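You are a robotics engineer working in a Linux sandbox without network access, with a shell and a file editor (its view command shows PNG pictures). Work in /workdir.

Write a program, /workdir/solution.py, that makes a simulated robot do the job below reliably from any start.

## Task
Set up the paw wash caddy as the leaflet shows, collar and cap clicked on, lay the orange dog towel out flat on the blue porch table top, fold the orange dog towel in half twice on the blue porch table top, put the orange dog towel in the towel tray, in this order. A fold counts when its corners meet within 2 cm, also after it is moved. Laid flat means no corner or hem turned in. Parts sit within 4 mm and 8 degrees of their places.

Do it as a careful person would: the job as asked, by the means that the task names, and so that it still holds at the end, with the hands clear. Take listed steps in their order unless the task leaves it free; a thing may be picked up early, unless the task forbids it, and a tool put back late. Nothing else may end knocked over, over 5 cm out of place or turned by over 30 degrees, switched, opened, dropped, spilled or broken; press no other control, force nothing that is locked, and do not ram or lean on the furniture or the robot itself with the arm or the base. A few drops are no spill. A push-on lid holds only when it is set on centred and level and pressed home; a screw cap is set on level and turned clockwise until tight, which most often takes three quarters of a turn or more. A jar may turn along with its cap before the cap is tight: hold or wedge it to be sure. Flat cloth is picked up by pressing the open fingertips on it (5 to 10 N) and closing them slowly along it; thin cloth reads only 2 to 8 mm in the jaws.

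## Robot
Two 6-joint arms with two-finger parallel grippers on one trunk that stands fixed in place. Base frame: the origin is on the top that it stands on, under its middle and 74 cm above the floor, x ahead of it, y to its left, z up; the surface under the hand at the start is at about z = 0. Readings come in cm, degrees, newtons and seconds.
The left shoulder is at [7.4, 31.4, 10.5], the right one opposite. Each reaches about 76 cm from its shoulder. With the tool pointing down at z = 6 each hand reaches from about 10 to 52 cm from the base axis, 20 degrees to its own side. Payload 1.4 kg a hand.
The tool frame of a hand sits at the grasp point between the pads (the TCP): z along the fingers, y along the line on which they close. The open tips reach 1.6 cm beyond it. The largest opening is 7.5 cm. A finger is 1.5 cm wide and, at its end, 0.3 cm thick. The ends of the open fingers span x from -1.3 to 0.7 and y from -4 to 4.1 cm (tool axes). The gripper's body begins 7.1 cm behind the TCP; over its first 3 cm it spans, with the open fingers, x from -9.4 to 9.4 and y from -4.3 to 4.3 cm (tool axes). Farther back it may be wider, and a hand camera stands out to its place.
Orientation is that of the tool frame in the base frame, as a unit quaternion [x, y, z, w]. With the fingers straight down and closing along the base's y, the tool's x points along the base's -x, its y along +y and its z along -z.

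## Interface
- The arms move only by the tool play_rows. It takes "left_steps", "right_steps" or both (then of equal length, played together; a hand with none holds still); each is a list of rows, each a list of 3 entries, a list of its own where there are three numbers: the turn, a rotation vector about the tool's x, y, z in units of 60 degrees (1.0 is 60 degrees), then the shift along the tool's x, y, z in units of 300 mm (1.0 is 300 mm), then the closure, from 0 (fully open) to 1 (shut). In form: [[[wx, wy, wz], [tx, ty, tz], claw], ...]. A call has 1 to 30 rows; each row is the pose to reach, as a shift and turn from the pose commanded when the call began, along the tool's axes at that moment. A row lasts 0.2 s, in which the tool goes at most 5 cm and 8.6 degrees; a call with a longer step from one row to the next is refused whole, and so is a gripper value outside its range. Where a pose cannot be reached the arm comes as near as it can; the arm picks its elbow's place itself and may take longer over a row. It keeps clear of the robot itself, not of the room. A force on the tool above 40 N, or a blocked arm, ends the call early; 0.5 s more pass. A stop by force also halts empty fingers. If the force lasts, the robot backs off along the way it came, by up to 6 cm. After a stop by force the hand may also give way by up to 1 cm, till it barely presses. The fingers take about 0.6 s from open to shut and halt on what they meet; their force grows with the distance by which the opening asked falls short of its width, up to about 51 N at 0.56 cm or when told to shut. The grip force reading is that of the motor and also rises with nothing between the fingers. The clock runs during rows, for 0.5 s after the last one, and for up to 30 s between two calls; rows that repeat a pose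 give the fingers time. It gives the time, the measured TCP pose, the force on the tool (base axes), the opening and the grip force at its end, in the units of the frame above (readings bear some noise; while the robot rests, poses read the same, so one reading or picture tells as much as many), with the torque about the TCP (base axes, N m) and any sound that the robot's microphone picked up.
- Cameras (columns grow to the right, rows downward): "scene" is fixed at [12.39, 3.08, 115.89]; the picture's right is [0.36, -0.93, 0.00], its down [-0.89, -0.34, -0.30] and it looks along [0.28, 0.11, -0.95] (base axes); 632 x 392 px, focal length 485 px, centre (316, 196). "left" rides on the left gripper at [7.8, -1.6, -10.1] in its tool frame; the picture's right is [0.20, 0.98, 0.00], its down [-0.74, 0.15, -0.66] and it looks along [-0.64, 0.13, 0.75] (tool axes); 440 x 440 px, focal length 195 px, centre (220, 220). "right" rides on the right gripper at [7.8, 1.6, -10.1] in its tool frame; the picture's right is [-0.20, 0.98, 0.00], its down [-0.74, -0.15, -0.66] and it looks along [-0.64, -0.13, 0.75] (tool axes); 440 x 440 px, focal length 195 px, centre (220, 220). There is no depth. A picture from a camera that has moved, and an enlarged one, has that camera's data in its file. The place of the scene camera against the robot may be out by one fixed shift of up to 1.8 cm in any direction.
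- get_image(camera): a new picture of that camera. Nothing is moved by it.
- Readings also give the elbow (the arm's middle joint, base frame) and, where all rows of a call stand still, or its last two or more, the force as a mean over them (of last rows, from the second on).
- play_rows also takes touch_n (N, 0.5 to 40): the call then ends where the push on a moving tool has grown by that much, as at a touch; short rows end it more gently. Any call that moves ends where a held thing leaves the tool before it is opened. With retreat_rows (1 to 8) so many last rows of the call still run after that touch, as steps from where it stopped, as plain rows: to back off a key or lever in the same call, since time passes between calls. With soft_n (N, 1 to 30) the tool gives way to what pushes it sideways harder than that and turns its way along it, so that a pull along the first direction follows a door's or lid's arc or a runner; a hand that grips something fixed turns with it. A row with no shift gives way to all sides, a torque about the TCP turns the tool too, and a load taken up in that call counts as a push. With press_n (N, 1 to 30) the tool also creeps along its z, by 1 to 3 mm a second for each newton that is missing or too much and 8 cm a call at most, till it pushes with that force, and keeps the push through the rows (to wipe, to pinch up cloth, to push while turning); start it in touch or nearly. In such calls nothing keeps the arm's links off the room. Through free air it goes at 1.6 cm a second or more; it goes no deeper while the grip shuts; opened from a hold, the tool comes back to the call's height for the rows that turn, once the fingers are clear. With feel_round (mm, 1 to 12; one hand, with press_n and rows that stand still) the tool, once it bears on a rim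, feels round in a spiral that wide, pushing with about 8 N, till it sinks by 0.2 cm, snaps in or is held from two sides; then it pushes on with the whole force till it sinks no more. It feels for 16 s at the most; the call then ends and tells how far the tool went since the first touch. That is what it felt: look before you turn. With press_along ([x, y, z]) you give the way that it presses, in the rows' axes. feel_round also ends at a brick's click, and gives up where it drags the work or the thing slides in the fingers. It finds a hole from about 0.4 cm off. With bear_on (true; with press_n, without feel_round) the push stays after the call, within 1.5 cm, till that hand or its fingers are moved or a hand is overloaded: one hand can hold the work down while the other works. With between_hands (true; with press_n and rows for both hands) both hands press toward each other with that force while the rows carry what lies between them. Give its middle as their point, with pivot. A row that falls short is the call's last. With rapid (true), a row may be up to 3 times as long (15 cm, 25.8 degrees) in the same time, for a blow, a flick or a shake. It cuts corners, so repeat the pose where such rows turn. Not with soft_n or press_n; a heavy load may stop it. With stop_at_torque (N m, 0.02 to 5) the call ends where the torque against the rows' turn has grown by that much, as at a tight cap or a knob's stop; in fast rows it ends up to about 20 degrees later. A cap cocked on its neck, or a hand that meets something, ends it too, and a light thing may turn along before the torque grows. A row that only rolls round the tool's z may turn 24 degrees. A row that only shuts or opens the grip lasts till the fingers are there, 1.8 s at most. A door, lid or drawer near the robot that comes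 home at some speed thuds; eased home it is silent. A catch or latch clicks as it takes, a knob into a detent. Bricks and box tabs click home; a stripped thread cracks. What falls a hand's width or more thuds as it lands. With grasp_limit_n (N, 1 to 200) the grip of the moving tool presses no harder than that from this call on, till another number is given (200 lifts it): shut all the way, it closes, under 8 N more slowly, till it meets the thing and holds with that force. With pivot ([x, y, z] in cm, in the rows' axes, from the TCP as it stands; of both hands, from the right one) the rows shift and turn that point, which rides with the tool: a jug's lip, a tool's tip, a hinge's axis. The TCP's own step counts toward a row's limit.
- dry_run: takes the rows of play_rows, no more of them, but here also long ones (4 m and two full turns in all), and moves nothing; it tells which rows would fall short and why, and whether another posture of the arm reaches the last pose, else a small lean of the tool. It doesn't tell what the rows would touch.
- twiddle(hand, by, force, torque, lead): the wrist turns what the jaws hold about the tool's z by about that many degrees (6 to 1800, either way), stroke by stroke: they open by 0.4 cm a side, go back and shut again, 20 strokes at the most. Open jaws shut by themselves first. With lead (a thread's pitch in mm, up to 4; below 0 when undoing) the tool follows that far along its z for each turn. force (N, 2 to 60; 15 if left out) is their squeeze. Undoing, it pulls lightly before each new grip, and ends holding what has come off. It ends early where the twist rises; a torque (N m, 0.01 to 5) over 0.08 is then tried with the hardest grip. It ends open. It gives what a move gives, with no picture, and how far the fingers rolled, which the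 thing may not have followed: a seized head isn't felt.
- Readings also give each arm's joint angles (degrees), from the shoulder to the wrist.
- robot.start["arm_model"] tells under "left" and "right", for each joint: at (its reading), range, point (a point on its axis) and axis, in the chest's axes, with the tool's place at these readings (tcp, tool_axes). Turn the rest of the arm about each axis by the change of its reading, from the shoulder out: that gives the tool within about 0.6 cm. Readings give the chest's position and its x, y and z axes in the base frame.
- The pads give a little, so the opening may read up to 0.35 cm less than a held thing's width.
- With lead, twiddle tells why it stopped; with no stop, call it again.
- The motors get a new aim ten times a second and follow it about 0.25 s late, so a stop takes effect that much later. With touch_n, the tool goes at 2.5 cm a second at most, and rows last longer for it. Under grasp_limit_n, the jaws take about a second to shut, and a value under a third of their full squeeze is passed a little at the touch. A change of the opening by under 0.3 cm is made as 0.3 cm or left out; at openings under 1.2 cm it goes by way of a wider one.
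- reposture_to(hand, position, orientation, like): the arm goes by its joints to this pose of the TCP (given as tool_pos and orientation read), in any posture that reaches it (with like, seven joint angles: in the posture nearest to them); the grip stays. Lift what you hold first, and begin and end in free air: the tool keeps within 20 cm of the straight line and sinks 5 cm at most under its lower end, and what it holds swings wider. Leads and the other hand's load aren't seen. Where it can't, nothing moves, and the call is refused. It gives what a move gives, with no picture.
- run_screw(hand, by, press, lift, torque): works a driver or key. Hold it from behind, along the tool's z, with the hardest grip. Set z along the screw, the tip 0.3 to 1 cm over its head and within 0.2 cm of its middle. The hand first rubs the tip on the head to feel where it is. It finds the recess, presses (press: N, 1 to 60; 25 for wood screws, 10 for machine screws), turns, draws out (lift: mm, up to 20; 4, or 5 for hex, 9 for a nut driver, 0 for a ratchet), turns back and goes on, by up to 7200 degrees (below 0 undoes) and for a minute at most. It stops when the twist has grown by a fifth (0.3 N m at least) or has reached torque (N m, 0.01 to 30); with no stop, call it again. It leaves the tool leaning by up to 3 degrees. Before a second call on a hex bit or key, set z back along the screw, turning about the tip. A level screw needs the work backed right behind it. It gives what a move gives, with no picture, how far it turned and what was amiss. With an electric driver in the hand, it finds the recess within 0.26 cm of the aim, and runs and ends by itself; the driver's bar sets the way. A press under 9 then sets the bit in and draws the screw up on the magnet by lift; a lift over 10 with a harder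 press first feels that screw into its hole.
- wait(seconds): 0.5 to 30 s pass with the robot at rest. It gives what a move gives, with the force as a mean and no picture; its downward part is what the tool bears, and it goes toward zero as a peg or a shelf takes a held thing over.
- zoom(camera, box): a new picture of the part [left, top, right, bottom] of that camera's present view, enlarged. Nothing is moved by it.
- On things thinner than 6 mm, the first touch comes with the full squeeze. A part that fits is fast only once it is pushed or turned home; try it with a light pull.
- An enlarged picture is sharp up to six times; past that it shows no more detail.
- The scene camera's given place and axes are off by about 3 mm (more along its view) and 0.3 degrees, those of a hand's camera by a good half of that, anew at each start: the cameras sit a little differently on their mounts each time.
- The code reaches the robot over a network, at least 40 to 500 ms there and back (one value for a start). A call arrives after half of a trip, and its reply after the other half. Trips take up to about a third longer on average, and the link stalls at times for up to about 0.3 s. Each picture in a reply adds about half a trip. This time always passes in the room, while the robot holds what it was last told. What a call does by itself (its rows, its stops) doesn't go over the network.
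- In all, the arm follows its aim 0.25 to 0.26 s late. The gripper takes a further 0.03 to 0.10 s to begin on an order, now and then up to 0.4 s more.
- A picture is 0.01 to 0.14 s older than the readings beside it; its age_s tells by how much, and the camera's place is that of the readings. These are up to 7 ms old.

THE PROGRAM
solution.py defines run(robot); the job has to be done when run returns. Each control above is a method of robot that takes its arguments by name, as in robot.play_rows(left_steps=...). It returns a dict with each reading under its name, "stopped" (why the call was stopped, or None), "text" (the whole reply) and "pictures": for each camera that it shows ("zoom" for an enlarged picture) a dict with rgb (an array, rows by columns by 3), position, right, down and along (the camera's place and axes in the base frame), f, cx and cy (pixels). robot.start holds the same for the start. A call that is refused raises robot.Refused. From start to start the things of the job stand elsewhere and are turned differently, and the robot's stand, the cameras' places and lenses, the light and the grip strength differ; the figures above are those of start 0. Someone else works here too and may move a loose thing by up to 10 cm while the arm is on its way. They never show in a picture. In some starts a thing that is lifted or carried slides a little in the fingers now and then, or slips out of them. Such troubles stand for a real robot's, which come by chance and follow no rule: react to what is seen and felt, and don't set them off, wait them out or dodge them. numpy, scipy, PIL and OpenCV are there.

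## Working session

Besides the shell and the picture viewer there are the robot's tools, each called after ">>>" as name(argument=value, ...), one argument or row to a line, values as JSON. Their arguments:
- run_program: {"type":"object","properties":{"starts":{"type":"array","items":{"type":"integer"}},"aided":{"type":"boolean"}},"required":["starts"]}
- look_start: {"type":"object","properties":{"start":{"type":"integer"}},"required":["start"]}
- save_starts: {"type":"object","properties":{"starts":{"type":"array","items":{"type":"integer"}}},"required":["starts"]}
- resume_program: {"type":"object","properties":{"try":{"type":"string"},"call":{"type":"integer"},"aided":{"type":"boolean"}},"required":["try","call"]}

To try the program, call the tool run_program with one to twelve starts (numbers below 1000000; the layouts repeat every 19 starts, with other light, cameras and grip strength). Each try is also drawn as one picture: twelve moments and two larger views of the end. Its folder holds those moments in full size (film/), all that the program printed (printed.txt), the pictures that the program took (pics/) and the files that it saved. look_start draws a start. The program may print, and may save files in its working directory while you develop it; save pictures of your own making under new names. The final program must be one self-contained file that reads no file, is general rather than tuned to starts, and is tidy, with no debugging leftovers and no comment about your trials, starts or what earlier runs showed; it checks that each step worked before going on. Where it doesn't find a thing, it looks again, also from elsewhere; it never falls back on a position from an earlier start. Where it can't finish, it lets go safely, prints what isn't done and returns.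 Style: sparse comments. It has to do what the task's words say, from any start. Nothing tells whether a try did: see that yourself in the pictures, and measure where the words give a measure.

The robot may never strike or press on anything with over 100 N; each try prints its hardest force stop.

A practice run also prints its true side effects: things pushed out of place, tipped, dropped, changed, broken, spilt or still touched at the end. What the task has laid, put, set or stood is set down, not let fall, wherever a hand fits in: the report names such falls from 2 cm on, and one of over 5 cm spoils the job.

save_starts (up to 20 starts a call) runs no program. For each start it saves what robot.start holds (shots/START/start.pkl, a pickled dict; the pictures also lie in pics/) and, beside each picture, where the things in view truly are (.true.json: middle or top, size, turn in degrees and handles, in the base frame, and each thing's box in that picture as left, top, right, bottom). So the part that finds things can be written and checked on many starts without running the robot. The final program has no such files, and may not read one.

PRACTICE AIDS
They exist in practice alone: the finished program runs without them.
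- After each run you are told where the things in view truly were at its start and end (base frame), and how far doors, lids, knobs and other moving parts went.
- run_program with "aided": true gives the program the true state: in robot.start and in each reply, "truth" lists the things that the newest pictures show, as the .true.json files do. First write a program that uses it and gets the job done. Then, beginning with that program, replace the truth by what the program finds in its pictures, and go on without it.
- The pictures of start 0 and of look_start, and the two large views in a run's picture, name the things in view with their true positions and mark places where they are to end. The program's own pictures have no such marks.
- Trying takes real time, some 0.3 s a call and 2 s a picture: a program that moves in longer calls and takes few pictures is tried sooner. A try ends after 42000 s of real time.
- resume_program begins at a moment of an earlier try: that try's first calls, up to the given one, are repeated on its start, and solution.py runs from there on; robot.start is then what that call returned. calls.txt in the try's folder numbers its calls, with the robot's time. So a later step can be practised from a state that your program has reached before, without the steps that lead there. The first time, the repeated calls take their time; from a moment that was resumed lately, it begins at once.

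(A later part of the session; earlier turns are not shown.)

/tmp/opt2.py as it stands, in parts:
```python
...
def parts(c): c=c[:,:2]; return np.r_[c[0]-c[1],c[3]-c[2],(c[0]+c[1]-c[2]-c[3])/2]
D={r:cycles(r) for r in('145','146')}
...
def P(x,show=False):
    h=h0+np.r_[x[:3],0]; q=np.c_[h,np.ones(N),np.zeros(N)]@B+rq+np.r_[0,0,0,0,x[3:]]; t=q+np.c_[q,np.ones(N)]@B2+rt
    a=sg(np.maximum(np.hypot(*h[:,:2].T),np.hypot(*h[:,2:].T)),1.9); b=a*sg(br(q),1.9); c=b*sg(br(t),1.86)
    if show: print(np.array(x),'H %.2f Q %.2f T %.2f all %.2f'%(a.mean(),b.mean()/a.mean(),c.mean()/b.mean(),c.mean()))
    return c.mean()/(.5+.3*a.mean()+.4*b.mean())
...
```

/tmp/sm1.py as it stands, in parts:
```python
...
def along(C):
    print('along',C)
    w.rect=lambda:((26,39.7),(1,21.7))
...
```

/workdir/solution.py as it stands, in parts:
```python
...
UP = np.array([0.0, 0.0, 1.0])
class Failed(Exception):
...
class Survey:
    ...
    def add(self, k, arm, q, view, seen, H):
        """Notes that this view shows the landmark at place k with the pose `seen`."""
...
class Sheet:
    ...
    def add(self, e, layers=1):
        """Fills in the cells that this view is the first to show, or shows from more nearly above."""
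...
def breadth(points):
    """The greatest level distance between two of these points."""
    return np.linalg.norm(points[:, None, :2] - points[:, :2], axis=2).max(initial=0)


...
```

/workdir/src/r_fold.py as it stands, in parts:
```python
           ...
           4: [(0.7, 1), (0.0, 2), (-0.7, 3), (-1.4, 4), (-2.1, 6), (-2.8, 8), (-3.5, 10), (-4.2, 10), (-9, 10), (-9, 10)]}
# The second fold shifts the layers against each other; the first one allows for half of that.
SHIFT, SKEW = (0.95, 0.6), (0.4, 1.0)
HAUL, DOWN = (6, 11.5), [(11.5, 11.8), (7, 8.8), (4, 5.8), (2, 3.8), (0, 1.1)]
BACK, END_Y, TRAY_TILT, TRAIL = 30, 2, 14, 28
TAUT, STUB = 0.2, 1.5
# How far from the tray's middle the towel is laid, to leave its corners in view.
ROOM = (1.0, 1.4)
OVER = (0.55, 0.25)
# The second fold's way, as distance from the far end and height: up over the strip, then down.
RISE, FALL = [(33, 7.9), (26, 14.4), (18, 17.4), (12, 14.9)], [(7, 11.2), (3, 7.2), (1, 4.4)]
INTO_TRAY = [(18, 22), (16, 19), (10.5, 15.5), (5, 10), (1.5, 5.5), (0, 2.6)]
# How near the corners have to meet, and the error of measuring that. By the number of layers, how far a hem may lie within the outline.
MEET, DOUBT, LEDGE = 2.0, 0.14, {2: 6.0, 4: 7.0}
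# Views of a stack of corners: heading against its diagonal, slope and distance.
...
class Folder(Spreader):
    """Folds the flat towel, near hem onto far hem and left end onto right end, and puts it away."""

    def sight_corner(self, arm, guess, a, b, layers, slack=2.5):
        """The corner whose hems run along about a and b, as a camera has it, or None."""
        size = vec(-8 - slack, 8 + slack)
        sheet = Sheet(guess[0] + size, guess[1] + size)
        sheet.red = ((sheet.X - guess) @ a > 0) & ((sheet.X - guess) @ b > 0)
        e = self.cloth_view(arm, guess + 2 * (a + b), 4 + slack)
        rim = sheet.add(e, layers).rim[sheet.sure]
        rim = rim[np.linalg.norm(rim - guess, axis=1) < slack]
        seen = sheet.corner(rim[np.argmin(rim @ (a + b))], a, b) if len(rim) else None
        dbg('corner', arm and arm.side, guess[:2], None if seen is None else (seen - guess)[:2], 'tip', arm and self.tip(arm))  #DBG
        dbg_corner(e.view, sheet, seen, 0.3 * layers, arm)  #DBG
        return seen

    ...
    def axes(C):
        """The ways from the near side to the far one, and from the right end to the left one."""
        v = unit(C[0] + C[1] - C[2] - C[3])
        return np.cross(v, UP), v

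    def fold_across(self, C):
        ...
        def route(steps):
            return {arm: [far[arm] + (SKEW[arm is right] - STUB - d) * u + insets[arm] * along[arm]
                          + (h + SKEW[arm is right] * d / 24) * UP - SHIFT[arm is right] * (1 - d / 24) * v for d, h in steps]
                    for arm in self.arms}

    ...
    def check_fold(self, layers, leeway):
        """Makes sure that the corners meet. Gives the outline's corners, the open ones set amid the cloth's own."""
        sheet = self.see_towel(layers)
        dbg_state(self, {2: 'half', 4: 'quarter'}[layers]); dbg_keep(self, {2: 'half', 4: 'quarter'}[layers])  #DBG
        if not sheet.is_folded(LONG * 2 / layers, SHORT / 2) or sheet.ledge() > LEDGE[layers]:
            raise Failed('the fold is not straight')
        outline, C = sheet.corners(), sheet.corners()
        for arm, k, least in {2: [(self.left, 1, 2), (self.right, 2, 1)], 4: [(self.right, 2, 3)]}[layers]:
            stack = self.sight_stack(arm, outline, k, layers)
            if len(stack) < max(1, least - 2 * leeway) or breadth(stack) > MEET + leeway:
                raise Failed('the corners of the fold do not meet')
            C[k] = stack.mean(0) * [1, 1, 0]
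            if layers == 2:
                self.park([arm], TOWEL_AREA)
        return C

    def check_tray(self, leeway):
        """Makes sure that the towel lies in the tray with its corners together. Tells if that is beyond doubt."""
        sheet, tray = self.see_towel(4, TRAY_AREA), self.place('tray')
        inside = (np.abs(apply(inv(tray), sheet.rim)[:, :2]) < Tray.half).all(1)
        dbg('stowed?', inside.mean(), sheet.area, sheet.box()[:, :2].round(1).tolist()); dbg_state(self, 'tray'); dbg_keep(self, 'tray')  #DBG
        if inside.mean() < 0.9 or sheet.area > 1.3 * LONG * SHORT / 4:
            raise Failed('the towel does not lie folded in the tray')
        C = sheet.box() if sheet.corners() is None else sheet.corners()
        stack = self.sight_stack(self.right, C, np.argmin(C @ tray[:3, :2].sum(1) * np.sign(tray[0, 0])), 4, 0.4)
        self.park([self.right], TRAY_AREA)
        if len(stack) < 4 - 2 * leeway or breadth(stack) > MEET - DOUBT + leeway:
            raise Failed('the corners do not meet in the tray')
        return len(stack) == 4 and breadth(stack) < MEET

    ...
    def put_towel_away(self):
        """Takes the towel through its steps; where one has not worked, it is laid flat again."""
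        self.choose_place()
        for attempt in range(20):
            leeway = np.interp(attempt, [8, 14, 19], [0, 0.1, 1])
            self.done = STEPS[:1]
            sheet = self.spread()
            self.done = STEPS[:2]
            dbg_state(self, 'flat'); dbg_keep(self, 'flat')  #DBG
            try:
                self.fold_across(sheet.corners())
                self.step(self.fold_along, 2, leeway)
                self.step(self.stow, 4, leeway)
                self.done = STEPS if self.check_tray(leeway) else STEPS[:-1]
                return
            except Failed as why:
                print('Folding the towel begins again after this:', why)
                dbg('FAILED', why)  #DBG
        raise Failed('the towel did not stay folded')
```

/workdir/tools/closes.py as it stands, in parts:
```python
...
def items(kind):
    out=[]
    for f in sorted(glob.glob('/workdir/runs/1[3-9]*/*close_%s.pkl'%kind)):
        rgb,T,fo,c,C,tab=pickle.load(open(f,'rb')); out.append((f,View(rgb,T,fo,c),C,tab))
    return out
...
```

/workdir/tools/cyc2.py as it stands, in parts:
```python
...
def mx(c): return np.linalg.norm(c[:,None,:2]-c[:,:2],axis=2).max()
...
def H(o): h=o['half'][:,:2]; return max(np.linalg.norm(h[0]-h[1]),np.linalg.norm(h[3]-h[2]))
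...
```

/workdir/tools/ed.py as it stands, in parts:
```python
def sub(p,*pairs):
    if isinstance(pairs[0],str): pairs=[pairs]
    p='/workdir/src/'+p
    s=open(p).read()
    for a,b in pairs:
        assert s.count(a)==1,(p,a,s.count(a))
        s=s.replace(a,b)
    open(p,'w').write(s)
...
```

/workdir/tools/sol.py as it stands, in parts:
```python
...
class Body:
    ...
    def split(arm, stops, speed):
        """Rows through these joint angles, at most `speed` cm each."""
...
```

```bash
cd /workdir && cat >> /tmp/opt2.py <<'E'
for x in ([0,0,0,-.2,-.45],[0,0,0,-.4,-.8],[0,0,0,-.4,-1.],[0,0,0,-.4,-1.2],[0,.2,0,-.4,-.9],[.2,.2,0,-.4,-.9],[.2,.2,-.2,-.4,-.9],[.3,.1,-.3,-.4,-.9],[-.3,0,0,-.4,-.9],[0,.4,0,-.4,-.9]): P(np.array(x,float),1)
E
python3 /tmp/opt2.py | tail -10; python3 tools/cyc2.py 146 | cut -c1-70
```

```text
[+0.00 +0.00 +0.00 -0.20 -0.45] H 0.67 Q 0.70 T 0.36 all 0.17
[+0.00 +0.00 +0.00 -0.40 -0.80] H 0.67 Q 0.69 T 0.41 all 0.19
[+0.00 +0.00 +0.00 -0.40 -1.00] H 0.67 Q 0.67 T 0.42 all 0.19
[+0.00 +0.00 +0.00 -0.40 -1.20] H 0.67 Q 0.63 T 0.44 all 0.19
[+0.00 +0.20 +0.00 -0.40 -0.90] H 0.79 Q 0.64 T 0.41 all 0.21
[+0.20 +0.20 +0.00 -0.40 -0.90] H 0.74 Q 0.67 T 0.44 all 0.22
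[+0.20 +0.20 -0.20 -0.40 -0.90] H 0.74 Q 0.69 T 0.44 all 0.22
[+0.30 +0.10 -0.30 -0.40 -0.90] H 0.67 Q 0.72 T 0.45 all 0.22
[-0.30 +0.00 +0.00 -0.40 -0.90] H 0.74 Q 0.61 T 0.38 all 0.17
[+0.00 +0.40 +0.00 -0.40 -0.90] H 0.87 Q 0.59 T 0.40 all 0.21
166  596 L16 1428s H 1.4 [0.5 -1.3][-0.1 -0.9] Q 1.7 bad stack
166  831 L 2  420s H 1.7 [0.2 -1.7][-0.5 -0.1] Q 1.3 bad stack
167  380 L 3  286s H 1.0 [0.6 -0.8][0.2 -0.2] Q 2.2 37.  8.  4.]
167  589 L 6  849s H 1.6 [0.0 -1.6][-0.1 0.0] Q 1.8 bad stack
167  852 L 9  971s H 0.5 [0.1 -0.5][0.4 0.1] Q 2.3 bad stack
168  459 L 5  517s H 1.5 [-0.4 -1.4][-0.3 -0.1] Q 1.1 bad stack
168  672 L 4  692s H 1.4 [0.1 -1.4][-0.2 -0.8] Q 1.7 bad stack
168  812 L 2  323s H 0.4 [-0.1 -0.4][0.1 -0.3] Q 1.7 bad stack
168  970 L 3  416s H 1.3 [0.7 -1.1][-0.4 -0.5] Q 1.6 bad stack
169  384 L 4  388s H 2.1 [0.5 -2.0][-0.2 0.1] Q 0.6 bad stack
169  646 L 3  843s H 1.2 [0.4 -1.1][0.2 0.0] Q 2.9 bad stack
169  834 L 4  417s H 0.4 [-0.4 -0.1][0.2 -0.4] Q 3.2 bad stack
170  454 L 8  872s H 1.6 [0.5 -1.5][0.1 -0.3] Q 1.7 bad stack
171  462 L 7  683s H 1.3 [0.8 -1.0][-0.3 -0.4] Q 2.1 bad stack
171  635 L 2  328s H 1.1 [0.1 -1.1][-0.1 0.0] Q 0.9 bad stack
171  813 L 2  465s H 2.4 [0.5 -2.3][-1.1 -0.2] Q 1.0 bad stack
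171  969 L 3  436s H 1.5 [1.4 -0.5][-0.6 0.0] Q 1.4 bad stack
172  407 L 5  437s H 1.1 [-0.1 -1.1][-0.4 -0.1] Q 2.0 bad stack
172  567 L 3  399s H 1.7 [0.4 -1.7][0.3 0.1] Q 1.6 bad stack
172  813 L 5  684s H 1.3 [0.5 -1.2][1.0 0.2] Q 1.5 bad stack
173  599 L14 1389s H 0.9 [0.6 -0.7][0.7 -0.1] Q 1.5 bad stack
173  877 L 6  960s H 1.7 [-0.1 -1.7][-0.6 -0.4] Q 2.0 bad stack
174  486 L 7  860s H 2.5 [2.1 -1.3][0.3 0.5] Q 2.4 bad stack
174  790 L 5  753s ssed the hem
174  812 L 0   14s H 2.2 [1.2 -1.8][0.5 0.2] Q 2.4 bad stack
175  429 L 4  485s H 1.8 [0.0 -1.8][-0.3 -0.3] Q 2.1 bad stack
175  655 L 1  398s H 1.1 [-1.0 -0.5][-0.1 -0.3] Q 2.7 bad stack
175 1035 L 4  903s H 1.8 [0.9 -0.7][1.8 -0.2] Q 2.2 or the pleat
176  426 L 6  669s H 1.1 [0.7 -0.8][0.1 -0.3] Q 1.8 bad stack
176  891 L18 1881s H 1.7 [0.0 -1.7][-0.7 -0.1] Q 1.6 bad stack
177  502 L11 1214s H 2.4 [1.7 -1.7][0.3 -0.2] Q 1.6 bad stack
```

```bash
cd /workdir && cat > /tmp/var.py <<'E'
exec(open('/tmp/opt2.py').read().split("rng=np")[0].replace('print(','(lambda *a,**k:0)('))
def an(name,rows):
    g={}
    for k,x in rows: g.setdefault(k,[]).append(x)
    g={k:np.array(v) for k,v in g.items()}; n=np.array([len(v) for v in g.values()]); N=n.sum(); al=np.vstack(list(g.values()))
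    w=sum(((v-v.mean(0))**2).sum(0) for v in g.values())/(N-len(g)); b=sum(len(v)*(v.mean(0)-al.mean(0))**2 for v in g.values())/(len(g)-1)
    n0=(N-(n**2).sum()/N)/(len(g)-1)
    print(name,'within',np.sqrt(w),'between',np.sqrt(np.maximum(b-w,0)/n0))
an('H',[(o['run'],parts(o['half'])[:4]) for o in cs if 'half' in o and H(o)<3])
an('Q',[(o['run'],r) for o,r in zip([o for o in cs if 'quarter' in o and mx(o['quarter'])<4],RQ)])
an('T',[(o['run'],r) for o,r in zip([o for o in D['145'] if 'tray' in o],Y2)])
E
python3 /tmp/var.py; cat tools/st4.py | head -30; python3 tools/st4.py 145 | cut -c1-200 | tail -42
```

```text
H within [+0.51 +0.49 +0.43 +0.31] between [+0.41 +0.00 +0.13 +0.14]
Q within [+0.58 +0.56 +0.15 +0.08 +0.45 +0.42] between [+0.10 +0.00 +0.00 +0.00 +0.11 +0.00]
T within [+0.39 +0.72 +0.62 +0.83 +0.52 +0.72] between [+0.00 +0.00 +0.19 +0.16 +0.23 +0.05]
import sys; sys.path.insert(0,'/workdir/tools')
from cyc2 import *
a=np.radians(33); W=np.array([[-np.sin(a),np.cos(a),0],[np.cos(a),np.sin(a),0],[0,0,1]])  # s inward, l lateral, z
ROT=np.array([[0,1,0],[-1,0,0],[0,0,1]])
L=[2,3,0,1]
rows=[]
for o in cycles(sys.argv[1]):
    if 'tray' not in o or 'quarter_shut' not in o: continue
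    Q=o['quarter'][L]@W.T; S=o['quarter_shut'][L]@W.T; D=o['quarter_down'][L]@ROT@W.T; T=o['tray'][L]@ROT@W.T
    m=Q.mean(0)*[1,1,0]; n=D.mean(0)*[1,1,0]
    f=lambda x:' '.join('%4.1f'%v for v in x)
    print(o['run'][-3:],'%4d'%o['quarter_shut_call'],'o%d'%o['order'][2],'T%.1f'%mx(T),'g',o['grips']['quarter'].ljust(4),'| l: Q',f((Q-m)[:,1]),' S',f((S-m)[:,1]),' D',f((D-n)[:,1]),' T',f((T-n)[:,1]),'| s: Q',f((Q-m)[:,0]),' Sz',f(S[:,2]),' T',f((T-T.mean(0))[:,0]))
154 1001 o3 T1.4 g 0.9  | l: Q -0.8 -0.1  0.6  0.3  S -2.0 -1.0 -0.2  0.1  D -1.3 -0.4  0.5  1.2  T -0.6 -0.4 -0.2  0.7 | s: Q  0.3 -0.2 -0.7  0.7  Sz  0.9  1.4  1.4  5.0  T -0.0 -0.1 -0.5  0.6
155  902 o3 T1.3 g 0.89 | l: Q  0.1 -0.0  0.0 -0.1  S -0.6 -0.5 -0.1 -0.0  D -0.4 -0.4  0.1  0.7  T  0.8  0.4  0.4  1.0 | s: Q -0.2 -0.2 -0.5  0.8  Sz  1.6  3.6  4.6  4.7  T -0.0 -0.5 -0.2  0.7
156  635 o1 T1.1 g 0.92 | l: Q -0.3 -0.4  0.3  0.4  S -0.8 -1.3 -0.0 -0.3  D -0.3 -0.9  0.4  0.8  T  0.9 -0.1 -0.2  0.4 | s: Q -0.0 -0.0 -0.5  0.6  Sz  0.8  1.7  2.5  5.2  T -0.2 -0.1 -0.2  0.5
158  480 o3 T1.9 g 0.9  | l: Q -0.0 -0.6  0.3  0.3  S -0.4 -1.1  0.1  0.1  D -0.2 -0.9  0.4  0.7  T  0.5 -1.0 -0.1  0.6 | s: Q -0.2 -0.0 -0.5  0.7  Sz  1.6  1.9  2.5  4.4  T -0.4 -0.3 -0.2  0.9
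158 1075 o0 T4.2 g 0.87 | l: Q -0.3 -0.4 -0.0  0.7  S -0.6 -1.2  0.0  0.9  D -0.7 -1.2  0.6  1.3  T -0.4 -1.4 -0.3  2.2 | s: Q -0.3 -0.1 -0.2  0.5  Sz  1.6  3.1  4.5  5.2  T -0.5 -0.6 -0.3  1.4
158 1595 o1 T2.2 g 0.87 | l: Q  0.4 -0.1 -0.1 -0.1  S  0.1 -0.4 -0.2 -0.4  D  0.3 -0.3 -0.2  0.1  T  2.3  0.8  0.5  1.0 | s: Q -0.1 -0.4 -0.4  0.9  Sz  1.4  1.8  2.4  4.6  T  0.8 -0.6 -0.6  0.4
158 1878 o1 T2.2 g 0.92 | l: Q -0.4 -0.4  0.2  0.6  S -1.0 -1.3  0.1 -0.2  D -0.5 -0.8  0.6  0.7  T  2.0  0.1 -0.1  0.9 | s: Q -0.2 -0.1 -0.4  0.8  Sz  1.3  1.6  2.4  4.8  T -0.5 -0.0 -0.1  0.6
158 2274 o2 T3.5 g 0.85 | l: Q -0.7 -0.5  0.4  0.8  S -0.9 -1.1  0.6  0.3  D -0.8 -1.1  1.0  0.9  T -0.2 -1.8  0.2  0.5 | s: Q -0.1 -0.3 -0.5  0.8  Sz  1.6  2.8  4.9  5.0  T -0.5 -0.9 -0.4  1.8
158 2568 o0 T2.5 g 0.87 | l: Q -0.2 -0.3  0.0  0.5  S -0.7 -1.0  0.4  0.9  D -0.8 -1.0  0.5  1.3  T -0.5 -1.6 -0.8  0.7 | s: Q  0.1 -0.3 -0.4  0.5  Sz  1.4  2.5  4.5  5.1  T  0.4 -0.4 -0.5  0.6
158 2993 o2 T2.0 g 0.83 | l: Q -0.4 -0.4  0.4  0.4  S -0.7 -1.0 -0.1  0.3  D -0.5 -0.8  0.3  1.0  T -1.1  0.0  0.6  0.7 | s: Q  0.2  0.0 -0.7  0.5  Sz  1.6  2.6  2.6  4.8  T -0.3  0.0 -0.2  0.4
159  829 o0 T2.3 g 0.88 | l: Q -0.5 -0.3 -0.2  0.9  S -0.5  0.0 -0.2  1.0  D -0.7 -0.2 -0.5  1.4  T -0.2 -0.7 -1.0  1.2 | s: Q -0.3 -0.2 -0.1  0.6  Sz  1.5  1.7  2.8  5.2  T -0.2 -0.5  0.0  0.7
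159 1262 o3 T2.5 g 0.88 | l: Q  0.2 -0.3 -0.3  0.4  S -0.1 -0.7 -0.7  0.2  D  0.1 -0.6 -0.4  0.9  T  0.5 -0.4 -0.4  0.9 | s: Q -0.0 -0.3 -0.4  0.8  Sz  1.1  1.6  2.4  4.4  T -0.6 -0.9  0.2  1.2
159 1764 o1 T2.1 g 0.88 | l: Q  0.7  0.5 -0.8 -0.4  S  0.4  0.0 -1.0 -0.8  D  0.7  0.2 -0.8 -0.1  T  1.4  1.5 -0.6 -0.2 | s: Q -0.3 -0.3 -0.7  1.2  Sz  1.4  1.7  2.1  4.3  T -0.1 -0.2 -0.8  1.1
159 1964 o2 T1.9 g 0.88 | l: Q  0.1 -0.2  0.5 -0.4  S -0.6 -1.1  0.4 -0.4  D -0.2 -0.7  0.6  0.3  T -0.3 -0.0  0.6  0.0 | s: Q -0.2  0.0  0.3 -0.1  Sz  1.7  2.9  4.2  5.6  T -0.9  0.1  0.7  0.2
159 2476 o2 T2.2 g 0.88 | l: Q -1.1 -0.3  0.6  0.8  S -1.3 -0.4  0.8  0.8  D -1.4 -0.5  0.6  1.3  T -1.7 -0.5 -0.0  0.5 | s: Q  0.8 -0.7 -0.7  0.6  Sz  1.5  1.4  2.3  5.0  T  0.3 -0.5 -0.2  0.3
159 2741 o0 T2.1 g 0.88 | l: Q -0.3 -0.2 -0.3  0.8  S -0.6 -0.3 -0.1  0.8  D -0.9 -0.5  0.3  1.0  T -0.4  0.2 -0.0  1.0 | s: Q -0.3 -0.3 -0.1  0.8  Sz  1.7  2.0  4.5  5.1  T -0.8 -0.4  0.3  0.8
159 2965 o3 T1.1 g 0.91 | l: Q -0.2 -0.3 -0.1  0.6  S -0.3 -0.6  0.0  0.4  D -0.3 -0.5 -0.1  0.9  T  0.3 -0.0 -0.7  0.0 | s: Q  0.0 -0.6 -0.2  0.8  Sz  0.9  2.0  2.4  4.5  T -0.4 -0.4  0.1  0.6
160 1204 o1 T1.4 g 0.9  | l: Q -0.3 -0.4  0.3  0.3  S -0.9 -0.7  0.1  1.7  D -1.0 -0.9 -0.1  2.0  T  0.4 -0.1  0.5  0.8 | s: Q  0.3 -0.1 -0.4  0.2  Sz  1.3  1.7  2.0  4.8  T  1.0 -0.2 -0.5 -0.3
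160 1444 o3 T4.6 g 1.02 | l: Q -0.6 -0.6  0.6  0.7  S -1.1 -0.9  0.5  1.8  D -1.3 -1.1  0.3  2.2  T -2.8 -2.0 -0.7  1.5 | s: Q -0.0 -0.2  0.0  0.2  Sz  0.9  1.5  2.2  4.8  T -0.6 -0.2 -0.2  1.0
160 2172 o3 T2.1 g 0.86 | l: Q -0.3 -0.7  0.9  0.1  S -0.4 -0.6  1.3  0.9  D -0.9 -1.0  1.0  0.8  T -0.9 -0.3  0.8  0.6 | s: Q  0.6 -0.3 -0.6  0.3  Sz  1.3  1.9  4.3  4.8  T -0.6 -0.4  0.2  0.8
160 2408 o2 T2.7 g 0.82 | l: Q -0.4 -0.0  0.1  0.4  S -1.3 -0.7 -0.3  0.7  D -0.9 -0.6 -0.1  1.5  T -2.3 -1.2  0.1  0.3 | s: Q  0.4  0.1 -0.6  0.2  Sz  1.4  1.6  2.5  5.0  T -0.1  0.2  0.0 -0.1
161  821 o2 T4.4 g 0.99 | l: Q -0.5 -0.3 -0.1  0.9  S -0.7 -0.2 -0.3  1.2  D -0.8 -0.3 -0.4  1.5  T -1.3 -1.2 -0.3  2.3 | s: Q -0.1 -0.2 -0.3  0.7  Sz  1.0  1.7  2.6  4.9  T -0.9 -1.0  0.2  1.6
161 1243 o2 T2.1 g 0.87 | l: Q -0.2  0.0 -0.3  0.5  S -0.7 -0.4 -0.5  0.3  D -0.5 -0.1 -0.4  1.0  T -1.5 -0.2 -0.5  0.3 | s: Q  0.5  0.1 -1.0  0.3  Sz  1.3  1.8  2.6  5.4  T -0.4  0.1 -0.3  0.6
161 2297 o3 T2.3 g 0.89 | l: Q -0.6 -0.2  0.1  0.6  S -1.3 -0.8 -0.2  0.6  D -1.0 -0.4  0.1  1.3  T  0.4 -0.9 -1.0  0.8 | s: Q  0.2 -0.3 -0.6  0.7  Sz  1.2  1.6  2.2  4.9  T  0.4 -0.5 -0.7  0.8
161 2715 o0 T4.6 g 1.03 | l: Q -0.9 -0.2  0.6  0.5  S -1.6 -0.9  1.0  0.7  D -1.6 -1.0  1.2  1.3  T -4.4 -1.5 -0.5 -0.1 | s: Q -0.4 -0.1 -0.1  0.7  Sz  1.1  1.9  4.8  5.3  T -0.8 -0.2  0.1  0.9
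163  559 o2 T2.9 g 1.01 | l: Q -0.1 -0.4 -0.5  1.1  S -0.7 -0.7 -0.8  1.0  D -0.4 -0.4 -0.8  1.7  T -0.4 -1.2 -1.2  1.2 | s: Q -0.2 -0.2 -0.2  0.7  Sz  1.0  1.6  2.2  5.0  T -0.6 -0.6  0.2  1.0
163  797 o0 T1.8 g 1.06 | l: Q -0.0  0.3  0.1 -0.3  S -0.7 -0.4 -0.3 -0.9  D -0.2  0.2 -0.0  0.0  T -0.1  0.4 -0.2 -0.1 | s: Q -0.4 -0.5 -0.5  1.4  Sz  1.1  1.7  2.3  4.4  T -0.7 -0.1 -0.3  1.1
163 1289 o2 T3.0 g 0.91 | l: Q -0.5 -0.4  0.0  0.8  S -1.1 -1.1 -0.6  1.2  D -0.8 -0.8 -0.3  1.8  T -2.5 -2.0 -1.4  0.4 | s: Q -0.0 -0.1 -0.5  0.6  Sz  1.0  1.8  2.7  5.0  T -0.4  0.0 -0.2  0.6
163 1696 o2 T3.1 g 1.01 | l: Q -0.8 -0.4  0.4  0.8  S -1.3 -0.8 -0.3  1.0  D -1.1 -0.6  0.2  1.5  T -0.7 -0.5 -0.1  2.2 | s: Q -0.3 -0.1 -0.1  0.6  Sz  1.1  1.7  2.7  5.1  T -0.4 -0.1 -0.3  0.8
163 2121 o3 T2.8 g 0.89 | l: Q -0.1 -0.4  0.2  0.3  S -0.7 -0.8  0.9  1.3  D -0.9 -1.0  0.5  1.4  T -1.4 -0.8 -0.1  0.8 | s: Q -0.1 -0.3  0.0  0.4  Sz  1.4  2.0  4.2  4.6  T -0.8 -0.6  0.4  1.0
163 2729 o3 T2.3 g 0.86 | l: Q -0.3 -0.3 -0.3  0.8  S -0.9 -0.4  0.4  0.9  D -0.9 -0.6  0.4  1.1  T -0.8 -1.4 -1.1  0.6 | s: Q -0.2 -0.2 -0.6  1.0  Sz  1.7  2.8  4.7  4.1  T  0.0 -0.3 -0.4  0.7
163 2928 o0 T1.5 g 0.89 | l: Q -0.4 -0.1  0.8 -0.3  S -1.1 -0.6  0.2  0.0  D -0.7 -0.3  0.5  0.5  T  0.3  1.0  1.7  0.7 | s: Q  0.3 -0.1 -0.5  0.3  Sz  1.4  2.2  3.1  5.5  T -0.4  0.2  0.1  0.1
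164  476 o3 T1.4 g 0.94 | l: Q -0.7 -0.3  0.5  0.5  S -1.6 -1.2  0.2 -0.2  D -0.9 -0.6  0.6  0.8  T  0.2 -0.1 -0.2  0.7 | s: Q  0.1 -0.3 -0.6  0.7  Sz  1.1  1.8  2.6  5.0  T  0.0 -0.1 -0.5  0.6
```

```bash
cd /workdir && python3 - <<'E'
import sys; sys.path.insert(0,'tools')
from ed import *
sub('r_fold.py',
("""# The second fold shifts the layers against each other; the first one allows for half of that.
SHIFT, SKEW = (0.95, 0.6), (0.4, 1.0)
HAUL, DOWN = (6, 11.5), [(11.5, 11.8), (7, 8.8), (4, 5.8), (2, 3.8), (0, 1.1)]
BACK, END_Y, TRAY_TILT, TRAIL = 30, 2, 14, 28
TAUT, STUB = 0.2, 1.5
# How far from the tray's middle the towel is laid, to leave its corners in view.
ROOM = (1.0, 1.4)
OVER = (0.55, 0.25)
# The second fold's way, as distance from the far end and height: up over the strip, then down.
RISE, FALL = [(33, 7.9), (26, 14.4), (18, 17.4), (12, 14.9)], [(7, 11.2), (3, 7.2), (1, 4.4)]
""","""# Later moves shift the layers against each other, so each fold is laid a little off. First fold, left and right:
# how far the hands go to the right and ahead, and how far ahead the upper corners are to lie. Second fold: back and to the right.
SHIFT, SKEW, LEAD = (0.8, 0.6), (0.5, 0.9), (0.7, -0.1)
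OVER = (0.7, 0.6)
TAUT, STUB = 0.2, 1.5
BACK, END_Y, TRAY_TILT, TRAIL = 30, 2, 14, 28
# How far from the tray's middle the towel is laid, to leave its corners in view.
ROOM = (1.0, 1.4)
# The hands' ways in the folds and into the tray, as distance from their end and height.
HAUL, DOWN = (6, 11.5), [(11.5, 11.8), (7, 8.8), (4, 5.8), (2, 3.8), (0, 1.1)]
RISE, FALL = [(33, 7.9), (26, 14.4), (18, 17.4), (12, 14.9)], [(7, 11.2), (3, 7.2), (1, 4.4)]
"""),
("MEET, DOUBT, LEDGE = 2.0, 0.14,","MEET, DOUBT, LEDGE = 2.0, 0.1,"),
("""            return {arm: [far[arm] + (SKEW[arm is right] - STUB - d) * u + insets[arm] * along[arm]
                          + (h + SKEW[arm is right] * d / 24) * UP - SHIFT[arm is right] * (1 - d / 24) * v for d, h in steps]
                    for arm in self.arms}""","""            return {arm: [far[arm] + (skew - STUB - d) * u + insets[arm] * along[arm]
                          + (h + skew * d / 24) * UP - shift * (1 - d / 24) * v for d, h in steps]
                    for arm, skew, shift in zip(self.arms, self.skew, SHIFT)}"""),
('''and puts it away."""

''','''and puts it away."""

    def __init__(self, robot):
        super().__init__(robot)
        self.skew = list(SKEW)

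'''),
("""            if len(stack) < max(1, least - 2 * leeway) or breadth(stack) > MEET + leeway:
                raise Failed('the corners of the fold do not meet')
""","""            if layers == len(stack) == 2:
                low, high = stack[np.argsort(stack[:, 2])]
                self.skew[k - 1] -= 0.25 * np.clip((high - low) @ self.axes(outline)[0] - LEAD[k - 1], -1, 1)
            print(f'Fold {layers // 2}: {len(stack)} corners within {breadth(stack):.2f} cm')
            if len(stack) < max(1, least - 2 * leeway) or breadth(stack) > MEET - DOUBT + leeway:
                raise Failed('the corners do not meet')
"""),
("""        if len(stack) < 4 - 2 * leeway or breadth(stack) > MEET - DOUBT + leeway:
            raise Failed('the corners do not meet in the tray')
""","""        print(f'Tray: {len(stack)} corners within {breadth(stack):.2f} cm')
        if len(stack) < 4 - 2 * leeway or breadth(stack) > MEET - 1.4 * DOUBT + leeway:
            raise Failed('the corners do not meet')
"""),
("""        for attempt in range(20):
            leeway = np.interp(attempt, [8, 14, 19], [0, 0.1, 1])""","""        for attempt in range(28):
            leeway = np.interp(attempt, [10, 22, 27], [0, DOUBT, 1])"""),
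)
E
grep -n "self.done" src/*.py; sed -n 1,60p src/n_fit.py
cat > tools/unused.py <<'E'
import ast,collections,re
src=open('/workdir/solution.py').read(); t=ast.parse(src)
loads=collections.Counter(n.id for n in ast.walk(t) if isinstance(n,ast.Name) and isinstance(n.ctx,ast.Load))
attrs=collections.Counter(n.attr for n in ast.walk(t) if isinstance(n,ast.Attribute) and isinstance(n.ctx,ast.Load))
import builtins
defined=set(dir(builtins))
for n in ast.walk(t):
    if isinstance(n,ast.Name) and not isinstance(n.ctx,ast.Load): defined.add(n.id)
    if isinstance(n,ast.arg): defined.add(n.arg)
    if isinstance(n,ast.alias):
        defined.add(n.asname or n.name)
        if not loads[n.asname or n.name]: print('import',n.name)
    if isinstance(n,ast.ExceptHandler): defined.add(n.name)
    if isinstance(n,(ast.FunctionDef,ast.ClassDef)):
        defined.add(n.name)
        if not loads[n.name]+attrs[n.name] and n.name not in('run','__init__'): print('unused def',n.name,n.lineno)
    if isinstance(n,ast.Attribute) and isinstance(n.ctx,ast.Store) and not attrs[n.attr]: print('unused attr',n.attr,n.lineno)
    if isinstance(n,ast.FunctionDef):
        L={x.id for x in ast.walk(n) if isinstance(x,ast.Name) and isinstance(x.ctx,ast.Load)}
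        S={x.id for x in ast.walk(n) if isinstance(x,ast.Name) and isinstance(x.ctx,ast.Store)}|{a.arg for a in n.args.args}|{x.name for x in ast.walk(n) if isinstance(x,ast.ExceptHandler) and x.name}
        u=S-L-{'_','self','attempt'}
        if u: print('local',n.name,n.lineno,u)
for n in t.body:
    if isinstance(n,ast.Assign):
        for x in ast.walk(n.targets[0]):
            if isinstance(x,ast.Name) and not loads[x.id]: print('global',x.id)
print('undefined',set(loads)-defined, 'dbg' in src, 'longest',max(map(len,src.split('\n'))))
E
python3 tools/build.py final && python3 tools/unused.py; grep -n "#" solution.py
```

```text
src/n_fit.py:23:        self.done = []
src/r_fold.py:262:            self.done = STEPS[:2 + layers // 2]
src/r_fold.py:275:            self.done = STEPS[:1]
src/r_fold.py:277:            self.done = STEPS[:2]
src/r_fold.py:283:                self.done = STEPS if self.check_tray(leeway) else STEPS[:-1]
# For each part: what it goes on, the height of its foot there, and the height at which it enters.
SEATS = {'washer': (None, CADDY_FLOOR, CADDY_TOP), 'liner': ('washer', 0.3, 8.2), 'collar': ('washer', 6.85, 8.2),
         'soap': (None, CADDY_FLOOR, CADDY_TOP), 'brush': (None, CADDY_FLOOR, CADDY_TOP),
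         'balm': (None, CADDY_FLOOR, CADDY_TOP), 'cap': ('balm', 5.8, 7.5)}
LIDS = ('collar', 'cap')
SQUEEZE = {'liner': 11, 'cap': 30}
# Parts go in aslant, from a little behind their seats, so that their lowest edge finds the way.
LEAN = {'collar': 8.0, 'cap': 16.0}
BEHIND = {'collar': 0.3, 'cap': 0.35}
# For hollow parts: a radius on the wall of the open end, and one within it.
MOUTHS = {'washer': (2.49, 1.4), 'liner': (1.96, 1.1), 'collar': (2.82, 2.25), 'cap': (1.16, 0.65)}
SCAN_SPOTS = [(-35, 23, 19, 14), (0, 21, 19, 14), (40, 23, 19, 14), (25, 34, 19, 20), (-20, 34, 19, 20)]


class Fitter(Worker):
    """Puts the caddy's parts together with the left hand."""

    def __init__(self, robot):
        super().__init__(robot)
        self.places = {}
        self.held = None
        self.squash = 0.0
        self.done = []

    def note(self, name, T):
        part = PARTS[name]
        self.places[name] = T
        self.posts[name] = (T[0, 3], T[1, 3], part.radius, T[2, 3] + part.height)
        if self.lies(name):
            self.posts[name] = [(*c[:2], part.radius, 2 * part.radius) for c in part.balls(T)[0]]

    def lies(self, name):
        return self.places[name][2, 2] < 0.5

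    def forget(self, name):
        self.places.pop(name, None)
        self.posts.pop(name, None)

    def blockers(self):
        return join(self.robot_balls(), *[PARTS[name].balls(T) for name, T in self.places.items()])

    def loose(self):
        return [name for name in PARTS if name not in self.filled and not (self.held and self.held[0] == name)]

    def hold(self, name, grip):
        self.held = name and (name, grip)
        self.load[self.left] = PARTS[name].balls(grip) if name else NOTHING

    def mask(self, *but):
        """A test for points hidden by the robot, the caddy or parts other than these."""
        balls = join(*[b for arm in self.arms for b in (self.hand(arm, loaded=False), arm.links())])
        others = {name: T for name, T in self.places.items() if name not in but}
        if self.held and self.held[0] not in but:
            others[self.held[0]] = self.left.pose() @ self.held[1]

        def test(view, X):
            out = hidden(view, X, balls)
            for name, T in others.items():
                if np.linalg.norm(T[:2, 3] - X[:, :2].mean(0)) < 25:
                    out |= PARTS[name].covers(T, view.eye, X, 0.15)
2753 lines
local search_lying 920 {'step'}
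import least_squares
unused def on_plane 130
local sync 320 {'why'}
local close_on 1821 {'matched'}
local aim_at 1870 {'rim', 'foot'}
local put 1889 {'S'}
local pinch 2121 {'pressed'}
unused attr force 186
undefined set() False longest 150
787:# Hue (degrees), its spread, least saturation and the range of brightness, all against the table top.
872:        # Just outside of it, its colours should end.
1207:# The sine of the least angle from which a camera has the table in plain view.
1512:# For each part: what it goes on, the height of its foot there, and the height at which it enters.
1518:# Parts go in aslant, from a little behind their seats, so that their lowest edge finds the way.
1521:# For hollow parts: a radius on the wall of the open end, and one within it.
2457:# How far from the hem and from the side the cloth is pinned, the slant to the hem, the opening, the hand's tilt,
2458:# the push, and the least that the cloth reads in the jaws.
2461:# The free fingertip's way, as distance beyond the hem and added tilt. At a single hem it rises, so that the hem climbs it.
2465:# Later moves shift the layers against each other, so each fold is laid a little off. First fold, left and right:
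2466:# how far the hands go to the right and ahead, and how far ahead the upper corners are to lie. Second fold: back and to the right.
2471:# How far from the tray's middle the towel is laid, to leave its corners in view.
2473:# The hands' ways in the folds and into the tray, as distance from their end and height.
2477:# How near the corners have to meet, and the error of measuring that. By the number of layers, how far a hem may lie within the outline.
2479:# Views of a stack of corners: heading against its diagonal, slope and distance.
```

```bash
cd /workdir && sed -n 1,22p src/a_geom.py; grep -n "def on_plane" -A5 src/a_geom.py; grep -n "def search_lying" -A14 src/f_find.py; grep -n "def close_on" -A14 src/n_fit.py | grep -n "matched"; grep -n "def aim_at" -A22 src/n_fit.py | grep "foot\|rim"; grep -n "S, matched" -A3 src/n_fit.py; sed -n 176,320p src/m_job.py | grep -v '#DBG'; sed -n 60,130p src/n_fit.py | grep -v '#DBG'
```

```text
"""Sets up the paw wash caddy, then spreads and folds the dog towel and puts it in its tray."""
import collections
import copy
import itertools

import cv2
import numpy as np
from scipy import ndimage
from scipy.optimize import least_squares
from scipy.spatial.transform import Rotation

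UP = np.array([0.0, 0.0, 1.0])


class Failed(Exception):
    pass


def vec(*v):
    return np.array(v, float)


130:    def on_plane(self, uv, z):
131-        d = self.ray(uv)
132-        return self.eye + d * ((z - self.eye[2]) / np.minimum(d[..., 2:], -1e-3))
133-
134-    def inside(self, uv, margin=1.0):
135-        h, w = self.rgb.shape[:2]
134:def search_lying(evidence, part, spots, yaws=range(0, 360, 15)):
135-    """The pose in which the part lies with its middle near one of these spots, and the score of that."""
136-    votes = 0
137-    for e in evidence:
138-        own = cv2.dilate(np.max([e.maps[c] for c in set(part.skin[3])], 0), np.ones((3, 3)))
139-        uv = e.view.project(spots + part.radius * UP)
140-        votes = votes + sample(e.free, uv) * (sample(own, uv) - 0.3)
141-    spots = spots[np.argsort(-votes)[:150]]
142-    for step in (0, 1):
143-        poses = [lying(np.zeros(3), yaw, part) for yaw in yaws]
144-        score = np.array([rate_all(evidence, part, T[:3, :3], spots + T[:3, 3])[0] for T in poses])
145-        k, n = np.unravel_index(score.argmax(), score.shape)
146-        spot, yaw = spots[n], yaws[k]
147-        spots, yaws = spot + grid((-0.8, 0.8), (-0.8, 0.8), 0.2), yaw + np.arange(-12, 13, 3)
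148-    return lying(spot, yaw, part), score.max()
9:330-        T, matched, self.squash = fit_part(view, part, T, spread + (4 if name in SQUEEZE else 1,), self.mask(name))
10:331-        dbg('gripped', T[:3, 3] - self.places[name][:3, 3], tilt(T), round(matched, 2), round(self.squash, 1), dbg_off(self, name, T))  #DBG
378-        foot, rim = self.seat(name)
392-        dbg('seat', seen - [foot[0], foot[1], rim], round(matched, 2))  #DBG
458:            S, matched, _ = fit_part(view, part, self.places[name], (0.4, 0.4, 0.4, 2, 2, 0), self.mask(name))
459-            dbg('SEATED', name, S[:3, 3] - foot, tilt(S), round(matched, 2), self.heard, dbg_off(self, name, upright(foot)))  #DBG
460-            dbg_part('seated_' + name, view, [(part, S)])  #DBG
461-            if matched > 0.25:
            view = whole.at(T @ arm.lens())
            seen = view.inside(view.project(targets), 25) & ((targets - view.eye) @ view.T[:3, 2] > 3)
            if seen.mean() < share:
                continue
            q = arm.ik(T, margin=5)
            if q is not None and self.clear(arm, [q]) > 2.5 and (seen & ~hidden(view, targets, self.hand(arm, q))).mean() >= share:
                return q
        return None

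    def close_view(self, arm, c, yaw, slope, far, ignore=()):
        """Joint angles that have the camera look at c along the heading yaw, at this slope and from this far, or None."""
        eye = c - far * about(square_to(toward(yaw)), slope) @ toward(yaw)
        for _, a, b in sorted((abs(a) + 2 * abs(b), a, b) for a in range(-50, 51, 10) for b in range(-24, 9, 8)):
            R = hand_pose(eye, yaw + a, 86 - slope + b)[:3, :3]
            T = frame(eye - R @ arm.lens()[:3, 3], R)
            view = self.cameras[arm.side].at(T @ arm.lens())
            q = arm.ik(T, margin=5) if view.inside(view.project(c), 50) else None
            if (q is not None and self.clear(arm, [q], OPEN, ignore) > 1.5 and self.ground_room(arm, q) > 4.5
                    and not hidden(view, c + grid((-2, 2), (-2, 2), 2), self.hand(arm, q, OPEN)).any()):
                return q
        return None

    def outline(self, name):
        half = self.marks[name].half
        return apply(self.place(name), sides(half, 0.5, CADDY_TOP)[0][::3])

    def sight_mark(self, name, arm, reach=0.0, turns=(0,)):
        """Fits a landmark in a new picture and adds it to the survey. Tells if it showed."""
        mark, C, here = self.marks[name], self.place(name), self.survey.places[self.index[name]]
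        view = self.look(arm, self.outline(name), reach + 1)
        if reach:
            C = flat_pose(search_mark(view, mark, here, reach, here[2] + np.array(turns), mark.half[0] / 30)[0])
        C, H, matched = fit_mark(view, mark, C, self.blockers())
        if matched < 0.6:
            return False
        self.survey.add(self.index[name], arm, None if arm is None else arm.q, view, C, H)
        self.survey.solve()
        return True

    def find_mark(self, name, arm, around):
        """Finds a landmark with the scene camera, moving this arm aside if need be, or else with the arm's own."""
        for eye, swing in ((None, None), (None, 100), (arm, 0), (arm, -25), (arm, 25)):
            if swing is not None:
                self.travel(arm, arm.ik(hand_pose(arm.base + 24 * toward(arm.out * swing) + 22 * UP, arm.out * swing, 28)), 0)
            place, score = search_mark(self.look(eye), self.marks[name], around, 22 if eye else 30, np.arange(-180, 180, 5), 0.5)
            self.index[name] = len(self.survey.places)
            self.survey.places.append(place)
            if score > 0.35 and self.sight_mark(name, eye, 1.5, (-3, 0, 3)):
                return
            self.survey.places.pop()
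        raise Failed(f'the {name} was not found')

    def moved(self, name):
        """Tells if a landmark shows in a new place, and notes that place."""
        old, mark = self.index[name], self.marks[name]
        eye = self.overlook(self.left if name == 'caddy' else self.right, self.outline(name))
        here, view = self.survey.places[old], self.look(eye, self.outline(name), 12)
        matched = fit_mark(view, mark, self.place(name), self.blockers())[2]
        if matched > 0.55:
            return False
        if name == 'caddy' and len(self.filled) > 3:
            mark = Caddy(HOLES)
        place, score = search_mark(view, mark, here, 12, here[2] + np.arange(-36, 37, 4), mark.half[0] / 20)
        if score < 0.4 or np.abs((place - here) / [1.0, 1.0, 5]).max() < 1:
            return False
        self.index[name] = len(self.survey.places)
        self.survey.places.append(place)
        if self.sight_mark(name, eye, 0.5):
            return True
        self.index[name] = old
        self.survey.places.pop()
        return False

    def calibrate(self, arm, name, spots, share=0.9, least=4):
        """Looks at a landmark from many postures. spots: bearing, radius, height, pitch and roll of the hand."""
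        sightings = self.survey.sightings
        for attempt in range(3):
            first = len(sightings)
            for bearing, radius, height, pitch, roll in spots:
                bearing += (0, 5, -5)[attempt]
                spot = arm.base + radius * toward(bearing) + height * UP
                targets = self.outline(name)
                yaw = bearing + 0.5 * wrap(heading(targets.mean(0) - spot + 12 * toward(bearing)) - bearing)
                q = self.viewpoint(arm, spot, targets, yaw, pitch, roll, share)
                if q is not None:
                    self.travel(arm, q)
                    known = sum(s[0] is arm for s in sightings)
                    self.sight_mark(name, arm, 7 if known < 2 else 3, np.arange(-8, 9, 2) if known < 3 else (0,))
            self.park([arm], self.outline(name))
            last = len(sightings)
            if self.moved(name):
                del sightings[first:last]
                self.survey.solve(3)
            elif sum(s[0] is arm for s in sightings) >= least:
                self.survey.solve(3)
                return
        raise Failed(f'the {arm.side} hand camera did not see the {name} often enough')

    def ready_left(self):
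        for arm in self.arms:
            arm.aim = self.upward(arm, arm.q, arm.read[2, 3] + 1.5)
            self.sync(arm)
        self.park(self.arms, PARTS_AREA)
        self.find_mark('caddy', self.left, (45, 28))
        self.calibrate(self.left, 'caddy', LEFT_SPOTS, least=6)

    def ready_right(self):
        self.park(self.arms, grid((22, 58), (-48, 20), 6, 2.0))
        self.find_mark('tray', self.right, (42, -30))
        self.fence_tray()
        self.calibrate(self.right, 'tray', RIGHT_SPOTS, 0.65)
        self.calibrate(self.right, 'caddy', FAR_SPOTS, 0.7)
        self.look_down_on(self.right, vec(45, -8, 0))
        self.evidence(self.right)

    def fence_tray(self):
        rim = apply(self.place('tray'), sides(np.subtract(Tray.half, 0.6), 0.3, 0)[0])
        self.posts['tray'] = np.c_[rim[:, :2], [(0.9, CADDY_TOP)] * len(rim)]


PARTS_BLANKET = [(45, 15, 26, 10.5), (45, 50, 26, 10.5)]
PARTS_AREA = grid((22, 58), (0, 62), 6, 2.0)
LEFT_SPOTS = [(0, 36, 18, 22, 0), (8, 40, 20, 28, 25), (-10, 43, 16, 22, -30), (-35, 36, 16, 12, 0),
              (-45, 25, 16, 8, -35), (0, 21, 17, 10, 30), (5, 28, 24, 35, -20), (45, 24, 16, 8, 0),
              (35, 34, 17, 15, 35), (20, 42, 17, 22, -15), (-20, 42, 20, 30, 10)]
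RIGHT_SPOTS = [(0, 22, 19, 12, -20), (0, 32, 22, 22, 15), (5, 42, 22, 30, -10), (-20, 42, 18, 25, 30),
               (-35, 27, 17, 8, 0), (22, 46, 17, 28, -25), (35, 36, 16, 12, 0), (45, 25, 16, 8, 30),
               (20, 30, 27, 35, -30), (25, 38, 12, 10, 20)]
FAR_SPOTS = [(55, 48, 18, 30, 0), (45, 53, 16, 35, -25), (60, 38, 17, 15, 25)]
                    out |= PARTS[name].covers(T, view.eye, X, 0.15)
            way = view.eye - X
            at = apply(inv(self.caddy), X + way * ((CADDY_TOP - X[:, 2]) / way[:, 2])[:, None])
            return out | (X[:, 2] < CADDY_TOP + 0.1) & (np.abs(at[:, :2]).max(1) < CADDY_SIDE / 2 + 0.3)
        return test

    @staticmethod
    def ends(name, T):
        return apply(T, [(0, 0, 0), (0, 0, PARTS[name].height)])

    def overview(self):
        return [self.evidence(None, grid((20, 58), (y - 19, y + 19), 19, 5.0), 2) for y in (14, 48)]

    def scan(self, upset=False):
        """Finds every loose part, with the scene camera and the left hand's camera. After an upset some may lie."""
        arm = self.left
        for attempt in range(3):
            self.posts['unknown'] = PARTS_BLANKET
            views = []
            for bearing, radius, height, pitch in SCAN_SPOTS:
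                bearing += (0, 14, -14)[attempt]
                self.travel(arm, arm.ik(hand_pose(arm.base + radius * toward(bearing) + height * UP, bearing, pitch)))
                views.append(self.evidence(arm))
            self.park([arm], PARTS_AREA)
            views += self.overview()
            for name in self.filled:
                for e in views:
                    e.explain(PARTS[name], self.places[name])
            spots = grid((14, 62), (-12, 72), 0.6)
            spots = spots[np.abs(apply(inv(self.caddy), spots)[:, :2]).max(1) > CADDY_SIDE / 2 + 0.5]
            missing = []
            for name in self.loose():
                self.forget(name)
                spot, score = search_standing(views, PARTS[name], spots)
                T = upright(spot)
                if upset or attempt:
                    fallen, rival = search_lying(views, PARTS[name], spots)
                    if rival > score + 0.05:
                        T, score = fallen, rival
                if score < 0.55 - 0.08 * attempt:
                    missing.append(name)
                    continue
                self.note(name, T)
                for e in views:
                    e.explain(PARTS[name], self.places[name])
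            self.posts['towel'] = carve(views, 'towel', (20, 64), (-26, 30), 8)
            self.fence_caddy()
            if not missing:
                del self.posts['unknown']
                return
        raise Failed('not found: ' + ', '.join(missing))

    def fence_caddy(self):
        self.posts['caddy'] = np.c_[apply(self.caddy, grid((-6, 6), (-6, 6), 2))[:, :2], [(1.8, CADDY_TOP)] * 49]
        for name in self.filled:
            self.note(name, upright(self.seat(name)[0]))

    def undisturbed(self):
        """Tells if no loose part is seen to be missing from its place."""
        views = self.overview() + [self.evidence(self.left)]
        for name in self.loose():
            own = [copy.copy(e) for e in views]
            for e in own:
                e.free = e.free.copy()
                for other, T in self.places.items():
                    if other != name:
                        e.explain(PARTS[other], T)
            T = self.places[name]
            score, seen = rate_all(own, PARTS[name], T[:3, :3], T[:3, 3] + grid((-0.6, 0.6), (-0.6, 0.6), 0.6))
```

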